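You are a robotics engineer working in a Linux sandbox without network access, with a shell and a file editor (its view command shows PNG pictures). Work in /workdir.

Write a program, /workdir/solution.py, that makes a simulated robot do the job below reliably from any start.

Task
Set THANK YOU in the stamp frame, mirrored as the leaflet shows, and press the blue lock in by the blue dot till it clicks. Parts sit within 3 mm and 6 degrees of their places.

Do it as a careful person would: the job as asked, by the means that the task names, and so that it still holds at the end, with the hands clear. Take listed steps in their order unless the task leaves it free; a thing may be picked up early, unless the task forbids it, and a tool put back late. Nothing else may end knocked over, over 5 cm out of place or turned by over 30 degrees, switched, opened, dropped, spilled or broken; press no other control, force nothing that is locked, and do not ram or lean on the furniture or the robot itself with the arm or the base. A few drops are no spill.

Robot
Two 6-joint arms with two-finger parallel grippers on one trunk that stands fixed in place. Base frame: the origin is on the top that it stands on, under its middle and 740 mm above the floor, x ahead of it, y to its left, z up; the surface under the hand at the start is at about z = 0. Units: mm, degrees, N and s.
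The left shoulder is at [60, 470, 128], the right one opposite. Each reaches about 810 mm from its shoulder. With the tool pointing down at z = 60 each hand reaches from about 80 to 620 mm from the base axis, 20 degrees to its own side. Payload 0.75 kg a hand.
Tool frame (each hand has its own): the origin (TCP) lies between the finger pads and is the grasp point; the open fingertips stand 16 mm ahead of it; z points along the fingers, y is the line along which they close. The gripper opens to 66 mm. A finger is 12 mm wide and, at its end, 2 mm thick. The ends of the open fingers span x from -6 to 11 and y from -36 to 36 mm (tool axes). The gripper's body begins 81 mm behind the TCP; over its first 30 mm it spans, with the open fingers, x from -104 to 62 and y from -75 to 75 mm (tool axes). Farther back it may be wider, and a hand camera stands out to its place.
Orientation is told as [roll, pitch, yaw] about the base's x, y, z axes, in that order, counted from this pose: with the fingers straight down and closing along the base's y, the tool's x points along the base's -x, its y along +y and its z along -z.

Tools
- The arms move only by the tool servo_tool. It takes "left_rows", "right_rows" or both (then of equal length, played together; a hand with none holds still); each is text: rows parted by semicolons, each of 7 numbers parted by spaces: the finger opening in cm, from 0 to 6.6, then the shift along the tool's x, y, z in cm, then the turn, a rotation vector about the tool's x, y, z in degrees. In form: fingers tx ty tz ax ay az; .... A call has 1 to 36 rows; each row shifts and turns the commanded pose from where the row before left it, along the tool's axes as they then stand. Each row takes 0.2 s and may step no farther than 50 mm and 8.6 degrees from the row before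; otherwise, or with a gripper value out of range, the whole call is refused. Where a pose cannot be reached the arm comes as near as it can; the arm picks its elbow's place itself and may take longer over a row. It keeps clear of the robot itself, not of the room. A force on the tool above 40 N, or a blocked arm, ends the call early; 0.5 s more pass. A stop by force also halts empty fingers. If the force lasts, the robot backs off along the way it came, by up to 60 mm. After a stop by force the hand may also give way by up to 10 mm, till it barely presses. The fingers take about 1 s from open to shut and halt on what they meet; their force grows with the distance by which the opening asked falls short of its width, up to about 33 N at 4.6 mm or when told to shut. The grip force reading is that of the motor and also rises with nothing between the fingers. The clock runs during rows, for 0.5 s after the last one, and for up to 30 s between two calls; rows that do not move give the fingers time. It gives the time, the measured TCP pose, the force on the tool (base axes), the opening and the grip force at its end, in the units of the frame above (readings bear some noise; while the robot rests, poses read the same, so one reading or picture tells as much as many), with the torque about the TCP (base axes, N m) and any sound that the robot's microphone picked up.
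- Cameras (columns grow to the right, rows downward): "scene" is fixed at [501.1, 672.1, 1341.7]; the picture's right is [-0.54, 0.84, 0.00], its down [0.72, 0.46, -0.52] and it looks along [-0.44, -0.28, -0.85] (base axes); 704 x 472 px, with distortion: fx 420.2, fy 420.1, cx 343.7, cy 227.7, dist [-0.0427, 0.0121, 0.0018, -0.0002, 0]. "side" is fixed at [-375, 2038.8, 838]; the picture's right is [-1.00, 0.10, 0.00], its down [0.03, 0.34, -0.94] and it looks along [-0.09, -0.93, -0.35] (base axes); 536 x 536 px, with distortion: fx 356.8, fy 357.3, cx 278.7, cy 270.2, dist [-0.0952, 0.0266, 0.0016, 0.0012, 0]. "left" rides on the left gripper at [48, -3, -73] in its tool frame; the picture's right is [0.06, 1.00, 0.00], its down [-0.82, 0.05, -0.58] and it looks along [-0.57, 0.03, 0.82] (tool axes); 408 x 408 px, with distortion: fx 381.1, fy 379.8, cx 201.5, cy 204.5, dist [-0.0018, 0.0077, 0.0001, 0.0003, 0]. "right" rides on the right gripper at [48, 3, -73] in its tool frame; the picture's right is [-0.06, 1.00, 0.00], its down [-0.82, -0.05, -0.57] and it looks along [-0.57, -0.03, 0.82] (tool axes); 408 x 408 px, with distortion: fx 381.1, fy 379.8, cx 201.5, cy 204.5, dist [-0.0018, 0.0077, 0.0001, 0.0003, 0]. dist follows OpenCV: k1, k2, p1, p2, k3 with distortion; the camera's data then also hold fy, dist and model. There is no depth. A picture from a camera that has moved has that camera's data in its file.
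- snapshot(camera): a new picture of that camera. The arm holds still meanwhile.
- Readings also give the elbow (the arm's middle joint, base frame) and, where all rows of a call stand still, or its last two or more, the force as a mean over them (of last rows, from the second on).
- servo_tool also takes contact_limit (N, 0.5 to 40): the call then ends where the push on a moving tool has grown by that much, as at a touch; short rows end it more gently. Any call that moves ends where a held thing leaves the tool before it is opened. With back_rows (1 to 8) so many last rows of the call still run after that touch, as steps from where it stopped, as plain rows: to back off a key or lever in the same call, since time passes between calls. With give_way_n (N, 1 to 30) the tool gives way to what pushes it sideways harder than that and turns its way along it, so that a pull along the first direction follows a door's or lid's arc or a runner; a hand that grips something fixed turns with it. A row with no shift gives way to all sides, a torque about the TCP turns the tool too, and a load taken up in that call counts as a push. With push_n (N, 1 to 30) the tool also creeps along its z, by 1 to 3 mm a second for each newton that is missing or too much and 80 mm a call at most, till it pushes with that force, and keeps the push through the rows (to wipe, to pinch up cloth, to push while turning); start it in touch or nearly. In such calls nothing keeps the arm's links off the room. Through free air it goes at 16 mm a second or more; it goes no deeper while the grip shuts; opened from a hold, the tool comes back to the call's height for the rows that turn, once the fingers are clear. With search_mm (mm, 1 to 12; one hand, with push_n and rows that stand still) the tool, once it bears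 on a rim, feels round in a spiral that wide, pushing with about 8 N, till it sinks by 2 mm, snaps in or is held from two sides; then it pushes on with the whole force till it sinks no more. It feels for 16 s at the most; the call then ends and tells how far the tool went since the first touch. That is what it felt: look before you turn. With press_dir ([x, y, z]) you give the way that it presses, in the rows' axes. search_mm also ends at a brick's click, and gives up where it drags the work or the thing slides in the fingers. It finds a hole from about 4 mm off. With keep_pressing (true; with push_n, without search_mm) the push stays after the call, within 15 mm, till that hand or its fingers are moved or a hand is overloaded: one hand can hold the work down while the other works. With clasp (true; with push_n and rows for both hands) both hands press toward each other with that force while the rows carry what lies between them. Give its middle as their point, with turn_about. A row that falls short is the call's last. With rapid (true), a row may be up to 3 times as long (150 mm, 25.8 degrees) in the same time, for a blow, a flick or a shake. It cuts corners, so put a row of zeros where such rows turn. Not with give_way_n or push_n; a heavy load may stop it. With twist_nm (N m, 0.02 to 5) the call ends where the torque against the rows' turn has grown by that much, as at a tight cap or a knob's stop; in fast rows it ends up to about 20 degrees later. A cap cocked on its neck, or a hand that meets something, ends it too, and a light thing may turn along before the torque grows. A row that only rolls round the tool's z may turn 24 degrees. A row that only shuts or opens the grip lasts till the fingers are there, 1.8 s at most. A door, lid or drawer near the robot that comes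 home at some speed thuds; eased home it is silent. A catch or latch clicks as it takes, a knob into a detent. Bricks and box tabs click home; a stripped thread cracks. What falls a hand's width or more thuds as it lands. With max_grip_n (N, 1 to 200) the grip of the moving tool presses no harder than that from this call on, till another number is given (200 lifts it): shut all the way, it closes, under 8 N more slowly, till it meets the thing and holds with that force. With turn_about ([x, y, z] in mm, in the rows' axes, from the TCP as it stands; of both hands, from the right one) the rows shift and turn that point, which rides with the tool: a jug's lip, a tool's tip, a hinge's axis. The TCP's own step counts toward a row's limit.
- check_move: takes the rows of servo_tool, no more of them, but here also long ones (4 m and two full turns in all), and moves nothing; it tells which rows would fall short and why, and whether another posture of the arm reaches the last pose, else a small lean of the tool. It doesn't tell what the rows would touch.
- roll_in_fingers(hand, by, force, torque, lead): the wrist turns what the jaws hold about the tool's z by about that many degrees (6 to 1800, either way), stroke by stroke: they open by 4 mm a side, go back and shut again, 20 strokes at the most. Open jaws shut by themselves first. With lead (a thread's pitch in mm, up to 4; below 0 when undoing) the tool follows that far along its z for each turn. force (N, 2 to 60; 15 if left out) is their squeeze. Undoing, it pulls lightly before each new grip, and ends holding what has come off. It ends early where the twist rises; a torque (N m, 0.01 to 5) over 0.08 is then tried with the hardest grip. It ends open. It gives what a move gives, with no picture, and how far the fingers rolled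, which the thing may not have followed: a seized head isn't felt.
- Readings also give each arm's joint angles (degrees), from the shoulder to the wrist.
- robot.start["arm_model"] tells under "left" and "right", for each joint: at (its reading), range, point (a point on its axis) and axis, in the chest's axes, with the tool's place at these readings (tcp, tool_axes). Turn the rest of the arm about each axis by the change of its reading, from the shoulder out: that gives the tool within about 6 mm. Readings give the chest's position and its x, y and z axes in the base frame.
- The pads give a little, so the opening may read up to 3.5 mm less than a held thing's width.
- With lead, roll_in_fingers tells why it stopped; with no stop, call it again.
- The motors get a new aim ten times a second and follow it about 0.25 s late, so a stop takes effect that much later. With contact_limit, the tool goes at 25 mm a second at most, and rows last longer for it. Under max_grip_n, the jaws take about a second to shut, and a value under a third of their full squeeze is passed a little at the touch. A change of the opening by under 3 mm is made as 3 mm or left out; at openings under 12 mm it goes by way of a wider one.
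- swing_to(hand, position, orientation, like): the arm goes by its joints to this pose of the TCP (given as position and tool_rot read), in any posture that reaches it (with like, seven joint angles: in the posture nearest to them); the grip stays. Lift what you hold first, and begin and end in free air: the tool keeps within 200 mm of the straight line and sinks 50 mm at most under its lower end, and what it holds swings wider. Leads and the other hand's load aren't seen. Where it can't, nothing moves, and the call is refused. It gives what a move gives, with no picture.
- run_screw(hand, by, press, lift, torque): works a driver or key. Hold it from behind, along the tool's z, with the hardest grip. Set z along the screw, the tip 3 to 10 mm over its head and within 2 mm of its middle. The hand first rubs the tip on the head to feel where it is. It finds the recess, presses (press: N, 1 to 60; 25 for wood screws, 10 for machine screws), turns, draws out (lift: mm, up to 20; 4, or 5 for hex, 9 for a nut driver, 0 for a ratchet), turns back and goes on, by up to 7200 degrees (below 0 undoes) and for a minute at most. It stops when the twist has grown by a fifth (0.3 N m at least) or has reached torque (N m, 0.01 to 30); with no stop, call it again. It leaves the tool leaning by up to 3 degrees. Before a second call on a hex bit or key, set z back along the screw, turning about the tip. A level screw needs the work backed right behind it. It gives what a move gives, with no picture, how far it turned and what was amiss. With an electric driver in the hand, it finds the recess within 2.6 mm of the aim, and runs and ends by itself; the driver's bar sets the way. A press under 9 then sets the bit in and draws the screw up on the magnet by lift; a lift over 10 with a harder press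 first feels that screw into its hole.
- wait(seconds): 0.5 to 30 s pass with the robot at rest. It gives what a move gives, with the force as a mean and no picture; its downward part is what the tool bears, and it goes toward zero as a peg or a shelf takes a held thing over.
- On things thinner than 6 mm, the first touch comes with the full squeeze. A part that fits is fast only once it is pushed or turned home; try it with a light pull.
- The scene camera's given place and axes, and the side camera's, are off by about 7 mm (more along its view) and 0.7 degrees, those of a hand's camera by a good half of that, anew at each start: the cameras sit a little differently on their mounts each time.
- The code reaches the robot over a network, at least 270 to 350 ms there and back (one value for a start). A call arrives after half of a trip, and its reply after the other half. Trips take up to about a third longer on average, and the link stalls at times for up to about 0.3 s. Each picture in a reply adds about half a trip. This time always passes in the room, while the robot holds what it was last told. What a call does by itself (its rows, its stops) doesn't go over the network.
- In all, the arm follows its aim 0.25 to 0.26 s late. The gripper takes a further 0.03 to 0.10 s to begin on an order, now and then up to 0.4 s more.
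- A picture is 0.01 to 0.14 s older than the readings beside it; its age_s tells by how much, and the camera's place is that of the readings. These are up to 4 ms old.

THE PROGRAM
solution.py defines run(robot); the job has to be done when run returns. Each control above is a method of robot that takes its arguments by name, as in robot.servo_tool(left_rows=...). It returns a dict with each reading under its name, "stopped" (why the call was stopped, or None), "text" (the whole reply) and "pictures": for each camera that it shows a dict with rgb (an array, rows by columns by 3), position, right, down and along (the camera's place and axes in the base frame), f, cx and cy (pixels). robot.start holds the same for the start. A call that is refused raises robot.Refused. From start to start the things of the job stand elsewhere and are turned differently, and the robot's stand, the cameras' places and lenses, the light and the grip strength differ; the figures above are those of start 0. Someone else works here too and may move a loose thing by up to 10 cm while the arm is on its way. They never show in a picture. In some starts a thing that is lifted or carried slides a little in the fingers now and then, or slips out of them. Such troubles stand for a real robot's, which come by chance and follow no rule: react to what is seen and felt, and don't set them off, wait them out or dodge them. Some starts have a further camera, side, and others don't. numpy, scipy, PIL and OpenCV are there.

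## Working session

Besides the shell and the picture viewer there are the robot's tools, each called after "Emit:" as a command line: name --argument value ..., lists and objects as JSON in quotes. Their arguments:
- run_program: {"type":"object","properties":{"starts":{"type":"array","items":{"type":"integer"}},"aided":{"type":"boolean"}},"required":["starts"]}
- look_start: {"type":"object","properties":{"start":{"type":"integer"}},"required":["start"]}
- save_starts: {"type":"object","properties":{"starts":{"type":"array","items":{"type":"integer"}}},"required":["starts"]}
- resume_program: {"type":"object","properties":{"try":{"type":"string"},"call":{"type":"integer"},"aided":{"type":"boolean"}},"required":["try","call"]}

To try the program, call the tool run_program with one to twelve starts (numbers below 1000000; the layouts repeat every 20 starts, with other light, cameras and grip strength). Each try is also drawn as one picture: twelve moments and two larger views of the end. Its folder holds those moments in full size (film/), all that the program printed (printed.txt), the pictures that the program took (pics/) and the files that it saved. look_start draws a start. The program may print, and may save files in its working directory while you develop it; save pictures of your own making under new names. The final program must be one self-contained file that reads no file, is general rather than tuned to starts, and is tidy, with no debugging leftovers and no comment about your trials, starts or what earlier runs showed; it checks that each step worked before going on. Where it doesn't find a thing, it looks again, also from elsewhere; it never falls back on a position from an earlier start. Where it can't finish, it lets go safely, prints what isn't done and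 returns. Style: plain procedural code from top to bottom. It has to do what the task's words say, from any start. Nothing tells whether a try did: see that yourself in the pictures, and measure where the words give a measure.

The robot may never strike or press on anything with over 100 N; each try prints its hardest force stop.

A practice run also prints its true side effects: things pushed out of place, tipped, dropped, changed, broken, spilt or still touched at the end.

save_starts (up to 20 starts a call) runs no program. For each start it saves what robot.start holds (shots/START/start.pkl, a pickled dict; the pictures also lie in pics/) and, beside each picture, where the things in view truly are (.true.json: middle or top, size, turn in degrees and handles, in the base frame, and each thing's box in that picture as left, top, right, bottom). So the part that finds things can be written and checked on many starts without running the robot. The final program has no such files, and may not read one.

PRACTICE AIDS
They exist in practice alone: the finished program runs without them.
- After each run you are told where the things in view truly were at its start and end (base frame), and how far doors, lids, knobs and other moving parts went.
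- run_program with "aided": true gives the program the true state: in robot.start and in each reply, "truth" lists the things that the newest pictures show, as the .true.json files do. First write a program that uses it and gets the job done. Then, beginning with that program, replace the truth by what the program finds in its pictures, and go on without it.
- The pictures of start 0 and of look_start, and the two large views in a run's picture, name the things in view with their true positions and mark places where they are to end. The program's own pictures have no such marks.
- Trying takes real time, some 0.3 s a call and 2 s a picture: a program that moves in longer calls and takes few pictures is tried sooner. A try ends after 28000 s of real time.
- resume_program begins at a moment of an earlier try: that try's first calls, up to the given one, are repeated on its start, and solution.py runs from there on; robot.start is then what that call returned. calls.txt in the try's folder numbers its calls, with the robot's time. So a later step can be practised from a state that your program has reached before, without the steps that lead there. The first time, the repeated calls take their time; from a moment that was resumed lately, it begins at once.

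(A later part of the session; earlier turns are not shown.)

```bash
cd /workdir && cat p5.py
```

```text
# ---------------------------------------------------------------- finding the parts

def family(name):
    return 'unread' if name in STROKES else name


def pixels_per_mm(view, point):
    return view.focal.mean() / max((point - view.camera[:3, 3]) @ view.camera[:3, 2], 20)


def table_scale(view):
    return pixels_per_mm(view, backproject(view, view.centre, 20))


def material_maps(world, view):
    """For each family of parts, how much each pixel looks like it. Glare beside a letter block may be part of it."""
    frame = cover(view, [carry(world.frame, CORNERS * FRAME_SIZE)], 3)
    letters = np.where(frame, np.maximum(view.wood, view.pink), view.warm)
    letters = cv2.morphologyEx((letters * view.free).astype(np.float32), cv2.MORPH_CLOSE, disc(1))
    beside = cv2.dilate(cv2.erode(letters, disc(1)), disc(6 * table_scale(view)))
    letters = np.maximum(letters, 0.8 * view.glare * beside * view.free)
    return dict(unread=letters, lock=view.blue, spacer=None)


def ground_height(world, point):
    for pose, size, top in [(world.frame, CHANNEL_SIZE, CHANNEL_FLOOR), (world.frame, FRAME_SIZE, FRAME_TOP),
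                            (world.board, BOARD_SIZE, BOARD_TOP)]:
        if (np.abs(carry(invert(pose), point[None])[0, :2]) < size[:2] / 2).all():
            return top
    return 0.0


def half_height(poses, sizes):
    return (np.abs(poses[..., 2, :3]) * sizes).sum(-1) / 2


def squared_up(pose):
    """The pose turned the least that makes one of its faces level."""
    axis = np.abs(pose[2, :3]).argmax()
    up = pose[:3, axis] * np.sign(pose[2, axis])
    return nudge(pose, np.r_[0, 0, 0, unit(np.cross(up, Z)) * np.arccos(min(up[2], 1))])


def lean(pose):
    return np.arccos(min(np.abs(pose[2, :3]).max(), 1))


def along_ray(view, poses, heights):
    """The poses moved along their lines of sight to given heights."""
    eye, offsets = view.camera[:3, 3], poses[..., :3, 3] - view.camera[:3, 3]
    return make_pose(poses[..., :3, :3], eye + offsets * ((heights - eye[2]) / offsets[..., 2])[..., None])


def uncovered(view, depth, points):
    """Whether the points within a part are in the picture, with nothing before the part."""
    return in_sight(view, depth, points + 8 * unit(view.camera[:3, 3] - points))


def whiteness(view, poses, size):
    """How much the uppermost face of each box is white, and brighter than what lies beyond its four sides."""
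    order = (np.abs(poses[:, 2, :3]).argmax(1)[:, None] + [1, 2, 0]) % 3
    axes = np.take_along_axis(np.swapaxes(poses[:, :3, :3], 1, 2), order[..., None], 1)
    axes = axes * np.where(axes[:, 2:, 2:] < 0, -1, 1)
    rim = np.array([[[a, b, 1] if k else [b, a, 1] for b in (-0.6, 0, 0.6)] for k in (0, 1) for a in (-1, 1)]).reshape(-1, 3)
    inner, outer = [project(view, (rim * size[order][:, None] / 2 + np.trunc(rim) * [out, out, 0]) @ axes + poses[:, None, :3, 3])
                    for out in (-2, 2.5)]
    light = sample(view.light, inner)
    sides = np.sort(ramp((light - sample(view.light, outer)).reshape(-1, 4, 3).mean(2), 0, 0.15), 1)
    return sides[:, 1] * (0.6 + 0.4 * sides[:, 0]) * (sample(view.white, inner) * ramp(light, -0.15, 0.1)).mean(1)


def fit_part(view, name, starts, widths, resting, depth, material, reaches, spacing=4):
    """Fits a part from several starts, and gives the results from the best down."""
    scale = pixels_per_mm(view, starts[0, :3, 3])
    tip = np.where(resting, 0.7, 25) * DEG
    spread = np.column_stack(np.broadcast_arrays(8, 8, np.where(resting, 1.5, 3), tip, tip, 25 * DEG, 0.2 * (name == 'unread')))
    reaches = [max(reach * scale, 1) for reach in reaches]
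    fit = fit_edges(view, part_edges(name, spacing), starts, spread, reaches, depth, material, widths / SIZES[name][0])
    sizes = SIZES[name] * np.column_stack([fit.stretch, np.ones((len(starts), 2))])
    points = carry(fit.poses, INNARDS * sizes[:, None])
    shown = uncovered(view, depth, points)
    if name == 'spacer':
        filled = whiteness(view, fit.poses, SIZES[name])
    else:
        filled = (sample(material, project(view, points)) * shown).sum(1) / (shown.sum(1) + 0.1)
    merits = fit.score * filled * (fit.seen / scale) ** 0.4 * np.where(resting, 1, 0.88) * (np.abs(sizes[:, 0] - 22) < 11)
    return [SimpleNamespace(name=name, pose=fit.poses[k], size=sizes[k], resting=resting[k], merit=merits[k],
                            outline=fit.score[k], score=fit.score[k] * filled[k], shown=shown[k].mean(), match=0, doubts=0)
            for k in np.argsort(-merits)]


def refit(view, guesses, depth, material, reaches=(2, 1.2, 0.7, 0.5, 0.4)):
    starts, widths, resting = map(np.array, zip(*[(guess.pose, guess.size[0], guess.resting) for guess in guesses]))
    return fit_part(view, guesses[0].name, starts, widths, resting, depth, material, reaches)


@functools.cache
def postures():
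    """Ways for a box to lie, on a face or tipped about a level edge, and whether each is on a face."""
    faces = [turn(Z, 0), turn(X, np.pi / 2), turn(Y, np.pi / 2)]
    tipped = [face @ turn(axis, angle * DEG) for face, axis in zip(faces + faces[:1], (X, Y, Z, Y))
              for angle in (-60, -30, 30, 60)]
    tipped = tipped[:4] + tipped[-4:] + [faces[1] @ turn(Z, angle * DEG) for angle in (-60, -30, 30, 60)]
    poses = turn(Z, np.arange(0, 180, 15) * DEG) @ np.array(faces + tipped)[:, None]
    return poses.reshape(-1, 4, 4), np.arange(poses.shape[0] * 12) < 36


def find_box(world, view, name, pixel, depth, material):
    """The boxes that fit best around a pixel, in whatever way they lie."""
    poses, resting = postures()
    spot = backproject(view, pixel, 20)
    grounds = {ground_height(world, spot + offset) for offset in grid([-14, 0, 14], [-14, 0, 14], [0])}
    starts = []
    for ground, width in itertools.product(sorted(grounds), (18, 24) if name == 'unread' else SIZES[name][:1]):
        heights = ground + half_height(poses, np.r_[width, SIZES[name][1:]])
        chosen = resting | (ground == min(grounds) and width != 18)
        starts.append((along_ray(view, shift(spot) @ poses, heights)[chosen], np.full(chosen.sum(), width), resting[chosen]))
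    rough = fit_part(view, name, *map(np.concatenate, zip(*starts)), depth, material, (5, 4, 2.5, 1.5, 1), spacing=9)
    best = [guess for guess in rough if guess.resting][:14] + [guess for guess in rough if not guess.resting][:12]
    fits = refit(view, [settled(world, view, guess) for guess in best], depth, material)
    return sorted(fits, key=lambda fit: -fit.merit * (1 if fit.resting or len(grounds) > 1 else 0.85))


def settled(world, view, guess):
    """The guess put down on the ground, and on a face if it nearly is."""
    resting = guess.resting or lean(guess.pose) < 6 * DEG
    pose = squared_up(guess.pose) if resting else guess.pose
    corners = carry(pose, CORNERS * guess.size)
    if resting:
        height = ground_height(world, pose[:3, 3]) + half_height(pose, guess.size)
    else:
        height = pose[2, 3] + max(ground_height(world, corner) - corner[2] for corner in corners[np.argsort(corners[:, 2])[:2]])
    return SimpleNamespace(**{**vars(guess), 'pose': along_ray(view, pose, height), 'resting': resting})


@functools.cache
def letter_patterns():
    """Points on a face, in parts of its size, and each letter's ink there."""
    points = grid(*[np.linspace(-0.44, 0.44, 20)] * 2)
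    inks = np.array([sample(cv2.GaussianBlur(ink_picture(letter) * 1.0, (0, 0), 7), (points * SIZES[letter][:2] * 8 + 128)[None])[0]
                     for letter in STROKES])
    return points, unit(inks - inks.mean(1, keepdims=True))


def face_matches(view, surface, size, depth, least_facing=0.25):
    """How well a face of a box matches each letter. None if it isn't in view."""
    points, inks = letter_patterns()
    spots = carry(surface, np.column_stack([points * size[:2], np.full(len(points), 0.8)]))
    if unit(view.camera[:3, 3] - surface[:3, 3]) @ surface[:3, 2] < least_facing or in_sight(view, depth, spots[None]).mean() < 0.85:
        return None
    dark = -sample(view.light, project(view, spots)[None])[0]
    return dict(zip(STROKES, inks @ unit(dark - dark.mean()) * (dark.std() > 0.12)))


def read_letter(view, box, depth):
    """The likeliest letters on the box's faces, each with the pose that it would give the part."""
    faces = [turn(Z, 0), turn(X, np.pi)] + [turn(axis, side * np.pi / 2) for axis in (X, Y) for side in (-1, 1)]
    readings = []
    for face, quarter in itertools.product(faces, range(4)):
        facing = face @ turn(Z, quarter * np.pi / 2)
        size = np.abs(box.size @ facing[:3, :3])
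        surface = box.pose @ facing @ shift(Z * size[2] / 2)
        readings += [(match, letter, surface) for letter, match in (face_matches(view, surface, size, depth) or {}).items()]
    readings = sorted(readings, key=lambda reading: -reading[0])[:4]
    return [SimpleNamespace(name=letter, size=SIZES[letter], pose=surface @ shift(-Z * SIZES[letter][2] / 2),
                            resting=box.resting, match=match) for match, letter, surface in readings if match > 0.35]


def letter_match(view, part, depth):
    return max([guess.match for guess in read_letter(view, part, depth)
                if guess.name == part.name and guess.pose[:3, 1] @ part.pose[:3, 1] > 0.9], default=0)


def identify(world, view, boxes, depth, material):
    """The letter that one of the boxes shows, fitted by its strokes, or None."""
    guesses = sorted([guess for box in boxes for guess in read_letter(view, box, depth)], key=lambda guess: -guess.match)
    best = None
    for name in list(dict.fromkeys(guess.name for guess in guesses))[:3]:
        fit = refit(view, [settled(world, view, guess) for guess in guesses if guess.name == name][:3], depth, material)[0]
        fit.match = letter_match(view, fit, depth)
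        if fit.match > 0.7 and (best is None or fit.match * fit.score > best.match * best.score):
            best = fit
    return best


def find_part(world, view, name, pixel, depth, material):
    """The part around a pixel. The lock's top can't be seen, so it is taken to be where it last was."""
    boxes = find_box(world, view, name, pixel, depth, material)
    if name == 'lock' and name in world.last_seen:
        boxes[0].pose = nearest_turn(boxes[0].pose, box_turns(), world.last_seen[name])
    return name == 'unread' and identify(world, view, boxes[:6], depth, material) or boxes[0]


def follow(world, view, thing, depth, material):
    """What the picture shows where a thing was: the thing again, another, or None.
    In the hand's shadow a thing loses its colour, so a clear outline will do."""
    near = [SimpleNamespace(**{**vars(thing), 'pose': shift(offset) @ thing.pose, 'resting': resting})
            for offset in np.vstack([0 * X, 3 * X, -3 * X, 3 * Y, -3 * Y]) for resting in {thing.resting, True}]
    same = refit(view, [settled(world, view, guess) for guess in near], depth, material, (3, 2, 1.2, 0.7, 0.5, 0.4))[0]
    same.match = letter_match(view, same, depth) if thing.name in STROKES else 0
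    same.score = max(same.score, same.outline - 0.2)
    if same.match > 0.8 and same.score > 0.5:
        return same
    found = find_part(world, view, family(thing.name), project(view, thing.pose[:3, 3]), depth, material)
    return max([part for part in (same, found) if convincing(world, part)], default=None,
               key=lambda part: part.merit * (1.2 if part is same else 1) * (1.6 if part.match > 0.7 else 1))


def plain_top_shows(world, view, name):
    """Whether the picture has the colour of the spacer or the lock where its top would be in the line."""
    colour = view.blue if name == 'lock' else view.white * ramp(view.light, -0.8, -0.5)
    top = carry(world.frame @ slot(name), grid([-0.3, -0.15, 0], [-0.3, 0, 0.3], [0.5]) * SIZES[name])
    return sample(colour, project(view, top)[None]).mean() > 0.6


def follow_into_line(world, view, thing, depth, material):
    """Counts a part as set once a picture shows it at its place, and gives back one that is still loose.
    It shows few edges there, so it gets three looks."""
    if thing.name in STROKES:
        near = [SimpleNamespace(**{**vars(thing), 'pose': squared_up(thing.pose) @ shift(X * along), 'resting': True})
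                for along in (0, -3, 3)]
        same = refit(view, near, depth, material)[0]
        shows = letter_match(view, same, depth) > 0.72 - 0.1 * thing.doubts
    else:
        same, shows = thing, plain_top_shows(world, view, thing.name)
        same.pose = nearest_turn(world.frame @ slot(thing.name), box_turns(), thing.pose)
    if not shows:
        thing.doubts += 1
        return thing if thing.doubts < 3 else None
    if is_next(world, same) and in_line(world, same) and same.name != 'lock':
        world.count += 1
        return None
    return same


def check_line(world, view, depth):
    """The fingers work beside the last parts of the line. If three pictures running show something else in a
    letter's place, it and those behind it count as loose again."""
    for name in [name for name in LINE[:world.count][-2:] if name in STROKES]:
        face = world.frame @ slot(name) @ shift(Z * SIZES[name][2] / 2)
        matches = face_matches(view, face, SIZES[name], depth, 0.6)
        if matches is not None:
            world.doubts[name] = 0 if matches[name] > 0.35 else world.doubts.get(name, 0) + 1
        if world.doubts.get(name) == 3:
            world.things += [SimpleNamespace(name=loose, pose=world.frame @ slot(loose), size=SIZES[loose], resting=True,
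                                             score=0.5, shown=0.5, match=0, doubts=0)
                             for loose in LINE[LINE.index(name):world.count]]
            world.count, world.doubts = LINE.index(name), {}
            return


def intrudes(part, boxes):
    points = carry(part.pose, INNARDS * part.size)
    return any(box_distance(points, *box).min() < -2 for box in boxes)


def convincing(world, part):
    """Whether a fit is good, near the board, and not in the place of something solid."""
    return (part.score > (0.2 if part.match > 0.78 else 0.38) and part.shown > 0.5
            and box_distance(part.pose[:3, 3], world.board, BOARD_SIZE) < 170
            and not intrudes(part, frame_boxes(world) + line_boxes(world)))


def sight_leaflet(world, view, depth):
    """Fits the line on which the leaflet stands."""
    edges = np.array(edge_line(-200 * X, 200 * X, 8, (-Y, -Y), -Z))
    offsets = np.arange(-24, 25, 6)
    starts = shift(offsets[:, None] * world.board[:3, 1]) @ world.leaflet
    paper = view.white * ramp(view.light, -0.2, 0.1)
    fit = fit_edges(view, edges, starts, np.r_[8, 0, 0, 0, 0, 1 * DEG, 0], [6, 4, 2, 1.3, 1.3], depth, paper)
    best = (fit.score - 0.004 * np.abs(offsets)).argmax()
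    if fit.score[best] > 0.45 and fit.seen[best] > 120:
        world.leaflet = fit.poses[best]


def find_shift(view, edges, steps, spread, depth, material):
    """Fits edges that are given in the view's own axes, from some steps away, and favours the nearer fits.
    Gives the pose, its score and the pixels seen."""
    fit = fit_edges(view, edges, nudge(np.eye(4), steps), spread, [7, 5, 3, 2, 1.5, 1.5], depth, material)
    scores = fit.score * np.minimum(fit.seen / (0.7 * fit.seen.max() + 1), 1) - 0.15 * ramp(length(fit.poses[:, :3, 3]), 1, 9)
    best = scores.argmax()
    return fit.poses[best], scores[best], fit.seen[best]


def line_edges(world):
    """The edges of the frame and of the letters set in it, in the frame's axes."""
    edges = [frame_edges()]
    for name in set(LINE[:world.count]) & set(STROKES):
        ink = part_edges(name, 3)[part_edges(name, 3)[:, 5, 0] == 1]
        ink[:, 0] += slot(name)[:3, 3]
        edges.append(ink)
    return np.vstack(edges)


def follow_frame(world, view, depth):
    """Follows the frame, for the board may slide: across the channel by its long edges, and along it by its ends,
    its dot and the letters in it. False if it isn't seen."""
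    dark = np.maximum(view.warm, view.grey) * ramp(view.light, 0, -0.3)
    edges = line_edges(world)
    lengthwise = np.abs(unit(edges[:, 1])[:, 0])
    long_edges, cross_edges = edges[(lengthwise > 0.99) & (edges[:, 5, 0] == 0)], edges[lengthwise < 0.8]
    spread = np.r_[0, 2.5, 1, 0.15 * DEG, 0.15 * DEG, 1 * DEG, 0]
    for places, headings in [([-3, 0, 3], [0]), (range(-24, 25, 6), [-4, 0, 4])]:
        steps = grid([0], places, [0], [0], [0], np.array(headings) * DEG)
        across, score, seen = find_shift(seen_from(view, world.frame), long_edges, steps, spread, depth, dark)
        if score > 0.27 and seen > 180:
            break
    else:
        return False
    pose, steps = world.frame @ across, grid(range(-21, 22, 3), *[[0]] * 5)
    along, score, seen = find_shift(seen_from(view, pose), cross_edges, steps, np.r_[2.5, [0] * 6], depth, dark)
    if score > 0.3 and seen > 40:
        pose = pose @ along
    world.frame = shift(pose[:3, 3]) @ turn(Z, np.arctan2(pose[1, 0], pose[0, 0]))
    seated = world.frame @ turn(Z, world.frame_turn) @ shift([0, 75, BOARD_TOP / 2 - pose[2, 3]])
    if length((seated - world.board)[:3, 3]) > 10:
        world.board = seated
    return True


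def measure_grip(world, view):
    """Fits the held part between the fingers, in the tool's axes: where it was, unless it has plainly slid."""
    arm, part = view.arm, view.arm.held
    material = material_maps(world, view)[family(part.name)]
    depth = depth_map(view, [(world.frame, FRAME_SIZE)] + part_boxes(world))
    local = seen_from(view, view.tool)
    edges, stretch = part_edges(part.name, 2), part.size[0] / SIZES[part.name][0]
    first, to_beat = arm.grip, 0.2
    for places, tilts, slack in [([0], [0], 1), ([-3, 0, 3], [-6, 0, 6], 2.5), (range(-9, 13, 3), range(-48, 49, 8), 2.5)]:
        starts = nudge(first, grid(places, [0], places, [0], np.array(tilts) * DEG, [0]))
        spread = np.r_[slack, 0.5, slack, 0.5 * DEG, 2.5 * slack * DEG, 0.5 * DEG, 0]
        fit = fit_edges(local, edges, starts, spread, [9, 6, 4, 3, 2, 2], depth, material, np.full(len(starts), stretch))
        scores = fit.score * np.minimum(fit.seen / (0.7 * np.median(fit.seen) + 1), 1)
        if scores.max() > to_beat:
            arm.grip, to_beat = fit.poses[scores.argmax()], scores.max() + 0.08
        if to_beat > 0.62 and slack > 1:
            break
    return to_beat - 0.08


def seed_maps(world, view, materials):
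    """Where each family of parts may be: its colour, but not on the leaflet, the towel's stripes or the dark frame."""
    scale = table_scale(view)
    small, large = [np.ones((2 * round(size * scale) + 1,) * 2, np.uint8) for size in (2, 20)]
    sheet = carry(world.leaflet, grid(np.linspace(-0.5, 0.5, 9), [0], np.linspace(0, 1, 9)) * LEAFLET_SIZE)
    allowed = view.free & ~cover(view, [sheet], 2)
    towel = cv2.morphologyEx(cv2.morphologyEx(view.yellow.astype(np.uint8), cv2.MORPH_OPEN, small), cv2.MORPH_CLOSE, large)
    light = np.where(allowed, view.light, -3).astype(np.float32)
    pale = view.white * ramp(light - cv2.morphologyEx(light, cv2.MORPH_OPEN, large), 0.08, 0.22) * (light > 0.03) * (towel == 0)
    lit = np.where(cover(view, [carry(world.frame, CORNERS * FRAME_SIZE)], 3), ramp(view.light, -0.6, -0.35), 1)
    letters = materials['unread'] * lit * np.maximum(view.vivid, view.glare)
    return dict(unread=letters * allowed, lock=materials['lock'] * allowed, spacer=pale)


def keep(world, part):
    """Lists a loose part in place of those that it overlaps. A letter is known in one place only."""
    def overlaps(pose, size):
        return min(box_distance(pose[:3, 3], part.pose, part.size), box_distance(part.pose[:3, 3], pose, size)) < 2

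    if any(overlaps(*box) for box in line_boxes(world)):
        return
    world.things = [thing for thing in world.things if not overlaps(thing.pose, thing.size)]
    if part.name in STROKES:
        for twin in [part] if part.name in LINE[:world.count] else [thing for thing in world.things if thing.name == part.name]:
            twin.name = 'unread'
    world.things.append(part)
    world.last_seen[part.name] = part.pose


def observe(world, view):
    """Brings the frame's place and the list of loose things up to date with a picture."""
    load = [] if view.arm.held is None else [(view.tool @ view.arm.grip, view.arm.held.size)]
    view.shows_frame = follow_frame(world, view, depth_map(view, part_boxes(world) + load))
    if view.shows_frame:
        check_line(world, view, depth_map(view, part_boxes(world) + load))
    materials = material_maps(world, view)
    backdrop = depth_map(view, [(world.frame, FRAME_SIZE), (world.board, BOARD_SIZE)] + load)

    def depth_without(skip):
        return np.minimum(backdrop, depth_map(view, part_boxes(world, skip)))

    for thing in sorted(world.things, key=lambda thing: length(thing.pose[:3, 3] - view.camera[:3, 3])):
        points = carry(thing.pose, INNARDS * thing.size)[None]
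        if uncovered(view, backdrop, points).mean() > 0.7 and any(thing is other for other in world.things):
            depth = depth_without(thing)
            if uncovered(view, depth, points).mean() > min(thing.shown, 0.85):
                world.things = [other for other in world.things if other is not thing]
                follower = follow_into_line if in_line(world, thing) else follow
                part = follower(world, view, thing, depth, materials[family(thing.name)])
                if part is not None:
                    keep(world, part)
    sight_leaflet(world, view, depth_without(None))
    scale = table_scale(view)
    for name, seeds in seed_maps(world, view, materials).items():
        for _ in range(8):
            seeds = seeds * ~cover(view, [carry(pose, CORNERS * size) for pose, size in part_boxes(world) + load], 2 * scale)
            fill = cv2.GaussianBlur(seeds.astype(np.float32), (0, 0), 6 * scale, borderType=cv2.BORDER_CONSTANT)
            _, most, _, pixel = cv2.minMaxLoc(fill)
            if most < (0.35 if name == 'spacer' else 0.55):
                break
            part = find_part(world, view, name, np.array(pixel, float), depth_without(None), materials[name])
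            if convincing(world, part) and not intrudes(part, part_boxes(world) + load):
                keep(world, part)
            seeds = cv2.circle(seeds.astype(np.float32), pixel, round(13 * scale), 0, -1)
```

```bash
cd /workdir && cat p6.py p7.py
```

```text
# ---------------------------------------------------------------- planning

def symmetries(name):
    """The turns that leave a part fit for its place. The lock doesn't catch when it is upside down."""
    return box_turns()[:8 if name == 'spacer' else 2 if name in ('H', 'N', 'O', 'lock') else 1]


def is_next(world, thing):
    return thing.name == LINE[world.count]


def in_line(world, thing):
    """Whether a part looks to be in the channel about at its place. The parts that follow push it home."""
    if thing.name not in LINE:
        return False
    turns = symmetries(thing.name) if thing.name in STROKES else box_turns()
    step = difference(nearest_turn(invert(world.frame) @ thing.pose, turns, np.eye(4)), slot(thing.name))
    return (np.abs(step[:3]) < [4, 4, 5]).all() and length(step[3:]) < 8 * DEG


def shortfall(gap, least, ample):
    """A cost that grows as a gap falls from ample to the least allowed."""
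    return np.where(gap < least, np.inf, 3 * ramp(gap, ample, least) ** 2)


def rate(arm, tools, hovers, opening, boxes):
    """The cost of tool poses and the poses above them: strain, slant, and want of room for the hand."""
    costs = strain(joints_for(arm, tools)) + 0.5 * strain(joints_for(arm, hovers)) + 1.5 * (1 + tools[:, 2, 2])
    for points, least, ample in [(finger_points(opening), 0, 7), (body_points(), 5, 20)]:
        possible = np.isfinite(costs)
        costs[possible] += shortfall(clearance(tools[possible], points, boxes), least, ample)
    return costs


def staying_bonus(arm, hovers):
    """Favours the plan that the hand is already following."""
    steps = difference(hovers, whereabouts(arm))
    return 1.0 * ramp(length(steps[:, 3:]), 20 * DEG, 6 * DEG) * ramp(length(steps[:, :2]), 90, 10)


def raised(poses, sizes):
    """The shift that lifts parts at these poses above all the others."""
    return shift(Z * (PARTS_TOP + 10 + half_height(poses, sizes) - poses[..., 2, 3])[..., None])


def turns_left(name, poses):
    """How many quarter turns it takes to stand parts at these poses up. An unread part should lie."""
    if name == 'unread':
        return 1 + 0.5 * np.abs(poses[..., 2, 2])
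    return np.arccos(np.clip((poses[..., None, :, :] @ symmetries(name))[..., 2, 2].max(-1), -1, 1)) / (np.pi / 2)


def slot_plans(world, arm, part, grips, opening):
    """For each grip, the cost of setting the part straight into the frame, and the turn that it goes in with.
    The shut fingers should not meet the line before the part does, and the camera should see the part's side."""
    costs = np.full((len(grips), len(symmetries(part.name))), np.inf)
    if is_next(world, part):
        place = world.frame @ slot(part.name)
        tools = place @ invert(grips[:, None] @ symmetries(part.name))
        upright = (tools[..., 2, 2] < -np.cos(24 * DEG)) & (np.abs(tools[..., :3, 1] @ place[:3, 1]) > 0.95)
        if upright.any():
            tools = tools[upright]
            hovers = raised(place, part.size) @ tools
            gaps = clearance(shift(2 * Z) @ tools, finger_outline(), line_boxes(world))
            eyes = (invert(place) @ tools @ camera_mount(arm))[:, :3, 3]
            costs[upright] = (rate(arm, tools, hovers, opening, obstacles(world, part))
                              + shortfall(gaps, -1 if part.name == 'lock' else -4, 3)
                              + 2 * ramp(np.abs(eyes[:, 0]) - part.size[0] / 2, 28, 8))
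            if arm.held is not None:
                costs[upright] -= staying_bonus(arm, hovers)
    return costs.min(1), symmetries(part.name)[costs.argmin(1)]


def stances(part):
    """The six ways for a part to stand on the board, and what each costs in further handling."""
    faces = np.array([turn(Z, 0), turn(X, np.pi)] + [turn(axis, side * np.pi / 2) for axis in (X, Y) for side in (-1, 1)])
    return shift(Z * (BOARD_TOP + half_height(faces, part.size))[:, None]) @ faces, 6 + 12 * turns_left(part.name, faces)


def stance_costs(part, grips, opening):
    """What each stance would cost with each grip on an empty board."""
    poses, further = stances(part)
    tools = poses @ invert(grips)[:, None]
    costs = further + 1.5 * (1 + tools[..., 2, 2])
    for points, least, ample in [(finger_points(opening)[:8], 0, 7), (box_corners(HAND_BOXES), 5, 20)]:
        costs += shortfall((tools[..., 2, :3] @ points.T).min(-1) + tools[..., 2, 3] - BOARD_TOP, least, ample)
    return costs


def open_spots(world, part):
    """Spots on the board to put a part down on, with costs that favour room and easy reach."""
    spots = carry(world.board, grid(np.arange(-240, 241, 20), np.arange(-110, 111, 20), [-BOARD_TOP / 2]))
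    boxes = part_boxes(world, part) + [(world.frame, FRAME_SIZE)]
    room = np.min([box_distance(spots + 22 * Z, pose, size) for pose, size in boxes], 0)
    reach = strain(joints_for(world.arms[0], shift(spots + 60 * Z) @ turn(Z, -np.pi / 3) @ TOOL_DOWN))
    costs = 0.5 * shortfall(room, 28, 55) + ramp(room, 100, 30) + np.minimum(reach, 3) + world.whim[:len(spots)]
    chosen = []
    for k in np.argsort(costs)[:max(np.isfinite(costs).sum(), 1)]:
        if len(chosen) < 24 and all(length(spots[k] - spots[other]) > 35 for other in chosen):
            chosen.append(k)
    return spots[chosen], costs[chosen]


def onward_costs(world, part, places):
    """What it would cost to take a part up again from places of one stance: from above if it is upright, and
    else slanting in on its printing face, with the camera below or above the fingers."""
    alike = symmetries(part.name)
    places = places @ alike[(places[0] @ alike)[:, 2, 2].argmax()]
    rise = places[0, 2, 2]
    sides = places[:, :3, 2 if abs(rise) < 0.5 else 0]
    spots = shift(places[:, :3, 3] + 2 * Z) @ turn(Z, np.arctan2(sides[:, 1], sides[:, 0]))
    costs = []
    for slant, roll in [(54, np.pi), (36, 0)]:
        tools = spots @ turn(Y, slant * DEG * (rise < 0.5)) @ turn(Z, roll) @ TOOL_DOWN @ shift(-FINGERTIP)
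        costs.append(rate(world.arms[0], tools, tools @ shift(-60 * Z), 28 + 2 * FINGER_ROOM, obstacles(world, part)))
    return np.minimum(np.min(costs, 0), 10)


def board_plan(world, arm, part, grip, opening, spots):
    """The cheapest way to stand a held part on the board: its cost and the part's pose, or None."""
    poses, further = stances(part)
    bare, least, best = stance_costs(part, grip[None], opening)[0], np.inf, None
    for stance in np.argsort(bare):
        if bare[stance] >= least + 1:
            break
        places = (shift(spots[0])[:, None] @ turn(Z, np.arange(0, 360, 20) * DEG) @ poses[stance]).reshape(-1, 4, 4)
        tools = places @ invert(grip)
        hovers = raised(places, part.size) @ tools
        costs = further[stance] + np.repeat(spots[1], 18) + world.whim[:len(places)]
        costs += rate(arm, tools, hovers, opening, obstacles(world, part))
        if np.isfinite(costs).any():
            costs[np.isfinite(costs)] += 0.7 * onward_costs(world, part, places[np.isfinite(costs)])
        if arm.held is not None:
            costs -= staying_bonus(arm, hovers)
        if costs.min() < least:
            least, best = costs.min(), places[costs.argmin()]
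    return least, best


def grips_across(part, axis):
    """Grips that close along one of the part's axes, as its poses in the tool's axes, by orientation
    and by the fingertips' place on it. Also what each costs for a poor hold."""
    across = [turn(Z, np.pi / 2), turn(Z, 0), turn(X, np.pi / 2)][axis]
    turns = (turn(Y, np.arange(0, 360, 7.5) * DEG) @ np.array([across, turn(X, np.pi) @ across])[:, None]).reshape(-1, 4, 4)
    turns = turns[(part.pose @ invert(turns))[:, 2, 2] < -np.cos(58 * DEG)]
    offsets = grid([-8, -5, -2.5, 0, 2.5, 5, 8], [0], np.arange(-8, 11, 2))
    grips = shift(FINGERTIP + offsets) @ turns[:, None]
    pad = carry(invert(grips), FINGERTIP + grid([-3.5, 0, 3.5], [0], [-1, -4, -7, -10]))
    bite = ramp((part.size / 2 - np.abs(pad)).min(-1), -1.5, 2.5).mean(-1)
    return grips, shortfall(bite, 0.45, 1) + 0.003 * (offsets ** 2).sum(1)


def best_grasp(world, part, room):
    """The arm and grasp that bring a part toward its place at the least cost, or None. The open fingers have
    so much room on each side of it, and when shut they must not pinch a neighbour too. What failed counts against."""
    options = []
    for arm, axis in itertools.product(world.arms, range(3)):
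        opening = part.size[axis] + 2 * room
        grips, costs = grips_across(part, axis)
        good = np.isfinite(costs)
        if not good.any():
            continue
        tools = part.pose @ invert(grips[good])
        back = np.maximum((PARTS_TOP + 12 - carry(tools, FINGERTIP[None])[:, 0, 2]) / -tools[:, 2, 2], 40)
        hovers = tools @ shift(-Z * back[:, None])
        costs[good] += rate(arm, tools, hovers, opening, obstacles(world, part)) - staying_bonus(arm, hovers)
        costs[good] += shortfall(clearance(tools, finger_outline(), part_boxes(world, part)), 2, 6)
        for failed in world.failed_grasps:
            step = difference(tools, failed)
            costs[good] += 1.5 * ramp(length(step[:, 3:]), 40 * DEG, 10 * DEG) * (length(step[:, :3]) < 30)
        hover_poses, direct, staged = np.zeros_like(grips), np.full(costs.shape, np.inf), np.full(costs.shape, np.inf)
        hover_poses[good], good = hovers, np.isfinite(costs)
        if good.any():
            direct[good] = slot_plans(world, arm, part, grips[good], opening)[0]
            staged[good] = stance_costs(part, grips[good], opening).min(1)
        for row, k in enumerate((costs + np.minimum(direct, staged)).argmin(1)):
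            options.append(SimpleNamespace(arm=arm, grip=grips[row, k], hover=hover_poses[row, k], opening=opening,
                                           cost=costs[row, k], direct=direct[row, k], staged=staged[row, k]))
    options.sort(key=lambda option: option.cost + min(option.direct, option.staged))
    best, least, spots = None, np.inf, open_spots(world, part)
    for rank, option in enumerate(options):
        if option.cost + min(option.direct, option.staged) >= least - 0.1 * rank:
            break
        if option.staged < option.direct:
            option.staged = board_plan(world, option.arm, part, option.grip, option.opening, spots)[0]
        if option.cost + min(option.direct, option.staged) < least:
            best, least = option, option.cost + min(option.direct, option.staged)
    return best


# ---------------------------------------------------------------- handling

def successor(world, thing):
    """What the list now holds in a thing's place, or None."""
    same = [other for other in world.things if family(other.name) == family(thing.name)
            and length(other.pose[:3, 3] - thing.pose[:3, 3]) < 18]
    return min(same, key=lambda other: length(other.pose[:3, 3] - thing.pose[:3, 3]), default=None)


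def look_again(world, spot):
    """Looks closely at a spot, from a new direction each time."""
    view = look_at(world, world.arms, spot, 170, direction=np.r_[world.random.uniform(-0.5, 0.5, 2), 1])
    if view is not None:
        observe(world, view)


def withdraw(world, arm):
    rise(world, arm, -whereabouts(arm)[:3, 2])


def let_go(world, arm, place=None):
    """Opens the fingers, lists the part at its place or where the hand left it, draws back and looks."""
    part, width = arm.held, arm.held.size[closing_axis(arm.grip)]
    part.pose, part.shown, part.doubts = whereabouts(arm) @ arm.grip if place is None else place, 0.5, 0
    if holding(arm):
        keep(world, part)
    arm.held = None
    set_fingers(world, arm, width + 2 * FINGER_ROOM)
    withdraw(world, arm)
    observe(world, look(world, arm))


def weigh_width(arm):
    """What the fingers' opening tells: the give of the pads, an unread block's width, or which side of the lock they hold."""
    part, axis = arm.held, closing_axis(arm.grip)
    width = arm.width + np.median(arm.gives or [PAD_GIVE])
    if part.name == 'unread' and axis == 0 and 12 < width < 32:
        part.size = np.r_[width, part.size[1:]]
    elif part.name == 'lock' and axis > 0 and (width > 28.5) != (axis == 2):
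        arm.grip = arm.grip @ turn(X, np.pi / 2)
    elif part.name in STROKES and abs(width - part.size[axis]) < 1.2:
        arm.gives.append(part.size[axis] - arm.width)
    return abs(width - part.size[axis]) < 3.5 or (part.name == 'unread' and 12 < width < 36)


def close_on(world, part, grasp):
    """Goes the last of the way, shuts the fingers and lifts. False if they hold nothing of the part's width."""
    arm, axis = grasp.arm, closing_axis(grasp.grip)
    if not place_tool(world, arm, part.pose @ invert(grasp.grip), (2, 2, 2.5)):
        withdraw(world, arm)
        observe(world, look(world, arm))
        return False
    grip = invert(whereabouts(arm)) @ part.pose
    set_fingers(world, arm, 0)
    closing = grip[:3, axis] * np.sign(grip[1, axis])
    arm.held, arm.grip = part, nudge(grip, np.r_[-grip[1, 3] * Y, np.cross(closing, Y)])
    world.things = [thing for thing in world.things if thing is not part]
    if not weigh_width(arm):
        let_go(world, arm)
        return False
    rise(world, arm)
    return True


def pick_up(world, part):
    """Closes in on a part, looking at each stage, and plans anew after the first look or if it has moved.
    Gives the arm that holds it, or None."""
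    name, planned_for = part.name, part.pose
    for stage in range(7):
        moved = difference(part.pose, planned_for)
        if stage < 2 or length(moved[:3]) > 4 or length(moved[3:]) > 8 * DEG:
            grasp, planned_for = best_grasp(world, part, FINGER_ROOM) or best_grasp(world, part, FINGER_ROOM / 2), part.pose
        if grasp is None:
            look_again(world, part.pose[:3, 3])
            return None
        arm, tool = grasp.arm, part.pose @ invert(grasp.grip)
        step = difference(invert(tool) @ whereabouts(arm), np.eye(4))
        short = FINGERTIP[2] + 5 - carry(grasp.grip, CORNERS * part.size)[:, 2].min()
        lined_up = stage > 0 and length(step[3:]) < 16 * DEG and length(step[:2]) < 18 and step[2] > -150
        if lined_up and step[2] > -short - 10 and length(step[3:]) < 9 * DEG and length(step[:2]) < 6:
            if close_on(world, part, grasp):
                return arm
            break
        arm.opening = grasp.opening
        if lined_up:
            glide(world, arm, tool @ shift(-short * Z))
        else:
            for any_arm in world.arms:
                withdraw(world, any_arm)
            travel(world, arm, grasp.hover)
        observe(world, look(world, arm))
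        part = successor(world, part)
        if part is None or part.name != name:
            break
    world.failed_grasps.append(tool)
    return None


def check_load(world, arm):
    """Looks at the held part and at what lies below it. None if the part is gone."""
    view = look(world, arm)
    if not holding(arm):
        return None
    measure_grip(world, view)
    observe(world, view)
    return view


def put_down(world, arm, place):
    """Lowers the held part until it stands on the board."""
    glide(world, arm, shift(8 * Z) @ place @ invert(arm.grip))
    for _ in range(3):
        glide(world, arm, shift(-2 * Z) @ place @ invert(arm.grip), pace=4)
        if (whereabouts(arm) @ arm.grip)[2, 3] < place[2, 3] + 2:
            break
        place = shift(-1.5 * Z) @ place


def tool_at(world, arm, along, above):
    """The tool's pose that holds its part so far along the channel from its place, and so far above it."""
    return world.frame @ shift([along, 0, above]) @ slot(arm.held.name) @ invert(arm.grip)


def line_up(world, arm, along):
    """Holds the part just above the channel, and corrects its place until one picture of part and frame
    shows it right. False if the part is gone, has tipped in the fingers, or is no longer the next."""
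    for _ in range(3):
        place_tool(world, arm, tool_at(world, arm, along, ENTRY_HEIGHT), (2, 0.8, 2.5))
        view = check_load(world, arm)
        if view is None or not is_next(world, arm.held):
            return False
        step = difference(invert(world.frame) @ view.tool @ arm.grip, slot(arm.held.name))
        if length(step[3:]) > 12 * DEG:
            return False
        if abs(step[1]) < 1 and length(step[3:]) < 2.5 * DEG and -2 < step[0] - along < 3.5:
            break
    return True


def set_in_channel(world, arm):
    """Lowers the held part into the channel a little short of the line, and slides it up to it. The lock has
    no room for that: it goes up to the line first, and down along its end. False if the part doesn't go in."""
    for attempt in range(3):
        stops = [-ENTRY_GAP, 0.5 + attempt] if arm.held.name == 'lock' else [-ENTRY_GAP]
        if not all(line_up(world, arm, along) for along in stops):
            return False
        glide(world, arm, tool_at(world, arm, stops[-1], 3), pace=3)
        if difference(whereabouts(arm), tool_at(world, arm, 0, 0))[2] < 10:
            if arm.held.name != 'lock':
                glide(world, arm, tool_at(world, arm, 2, 1), pace=3)
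            return True
        glide(world, arm, shift(8 * Z) @ whereabouts(arm))
    return False


def press_lock(world, lock):
    """Presses on the lock with shut fingertips. The arm is soft: the deeper it aims, the harder it presses.
    A lock that doesn't click is upside down, and is listed so."""
    top = world.frame @ slot('lock') @ shift([-2, 0, lock.size[2] / 2])
    tools = top @ turn(Z, np.arange(4) * np.pi / 2) @ TOOL_DOWN @ shift(-FINGERTIP)
    hovers = shift(32 * Z) @ tools
    costs = [rate(arm, tools, hovers, 0, obstacles(world, lock)) - staying_bonus(arm, hovers) for arm in world.arms]
    index, best = np.unravel_index(np.argmin(costs), np.shape(costs))
    arm, tool = world.arms[index], invert(world.frame) @ tools[best]
    arm.opening = WIDE_OPEN
    travel(world, arm, hovers[best])
    view = look(world, arm)
    observe(world, view)
    if successor(world, lock) is not lock or not plain_top_shows(world, view, 'lock'):
        return
    set_fingers(world, arm, 0)
    for depth in (12, 17):
        if not world.clicked and place_tool(world, arm, shift(10 * Z) @ world.frame @ tool, (1.5, 1.5, 2.5)):
            glide(world, arm, shift(-depth * Z) @ world.frame @ tool, pace=3)
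    if not world.clicked:
        lock.pose = world.last_seen['lock'] = lock.pose @ turn(X, np.pi)
    glide(world, arm, hovers[best])
    set_fingers(world, arm, WIDE_OPEN)


def as_it_hangs(arm, spots):
    """The held part's pose at the nearest spot, unturned, with it or the hand just touching the board."""
    here = whereabouts(arm)
    spot = spots[length(spots - here[:3, 3]).argmin()]
    drop = carry(here, hand_points(arm))[:, 2].min() - BOARD_TOP - 2
    return shift([*(spot - here[:3, 3])[:2], -drop]) @ here @ arm.grip


def deliver(world, arm):
    """Takes the held part into the frame if the grip allows it, and else to the board, turned toward upright."""
    part, to_frame, refused = arm.held, True, False
    opening = part.size[closing_axis(arm.grip)] + 2 * FINGER_ROOM
    for stages_left in reversed(range(8)):
        if check_load(world, arm) is None:
            break
        spots = open_spots(world, part)
        cost, place = board_plan(world, arm, part, arm.grip, opening, spots)
        direct, symmetry = slot_plans(world, arm, part, arm.grip[None], opening)
        to_frame = to_frame and not refused and stages_left > 0 and direct[0] < cost + 2
        if to_frame:
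            arm.grip = arm.grip @ symmetry[0]
            place = world.frame @ shift(-ENTRY_GAP * X) @ slot(part.name)
        elif place is None:
            place = as_it_hangs(arm, spots[0])
        hover = raised(place, part.size) @ place @ invert(arm.grip)
        step = difference(hover, whereabouts(arm))
        if length(step[:3]) > 30 or length(step[3:]) > 15 * DEG:
            travel(world, arm, hover)
            if stages_left:
                continue
        if not to_frame:
            put_down(world, arm, place)
            break
        if set_in_channel(world, arm):
            let_go(world, arm, world.frame @ slot(part.name))
            return
        refused = True
        rise(world, arm)
    let_go(world, arm)
    if refused:
        look_again(world, (world.frame @ slot(part.name))[:3, 3])
```

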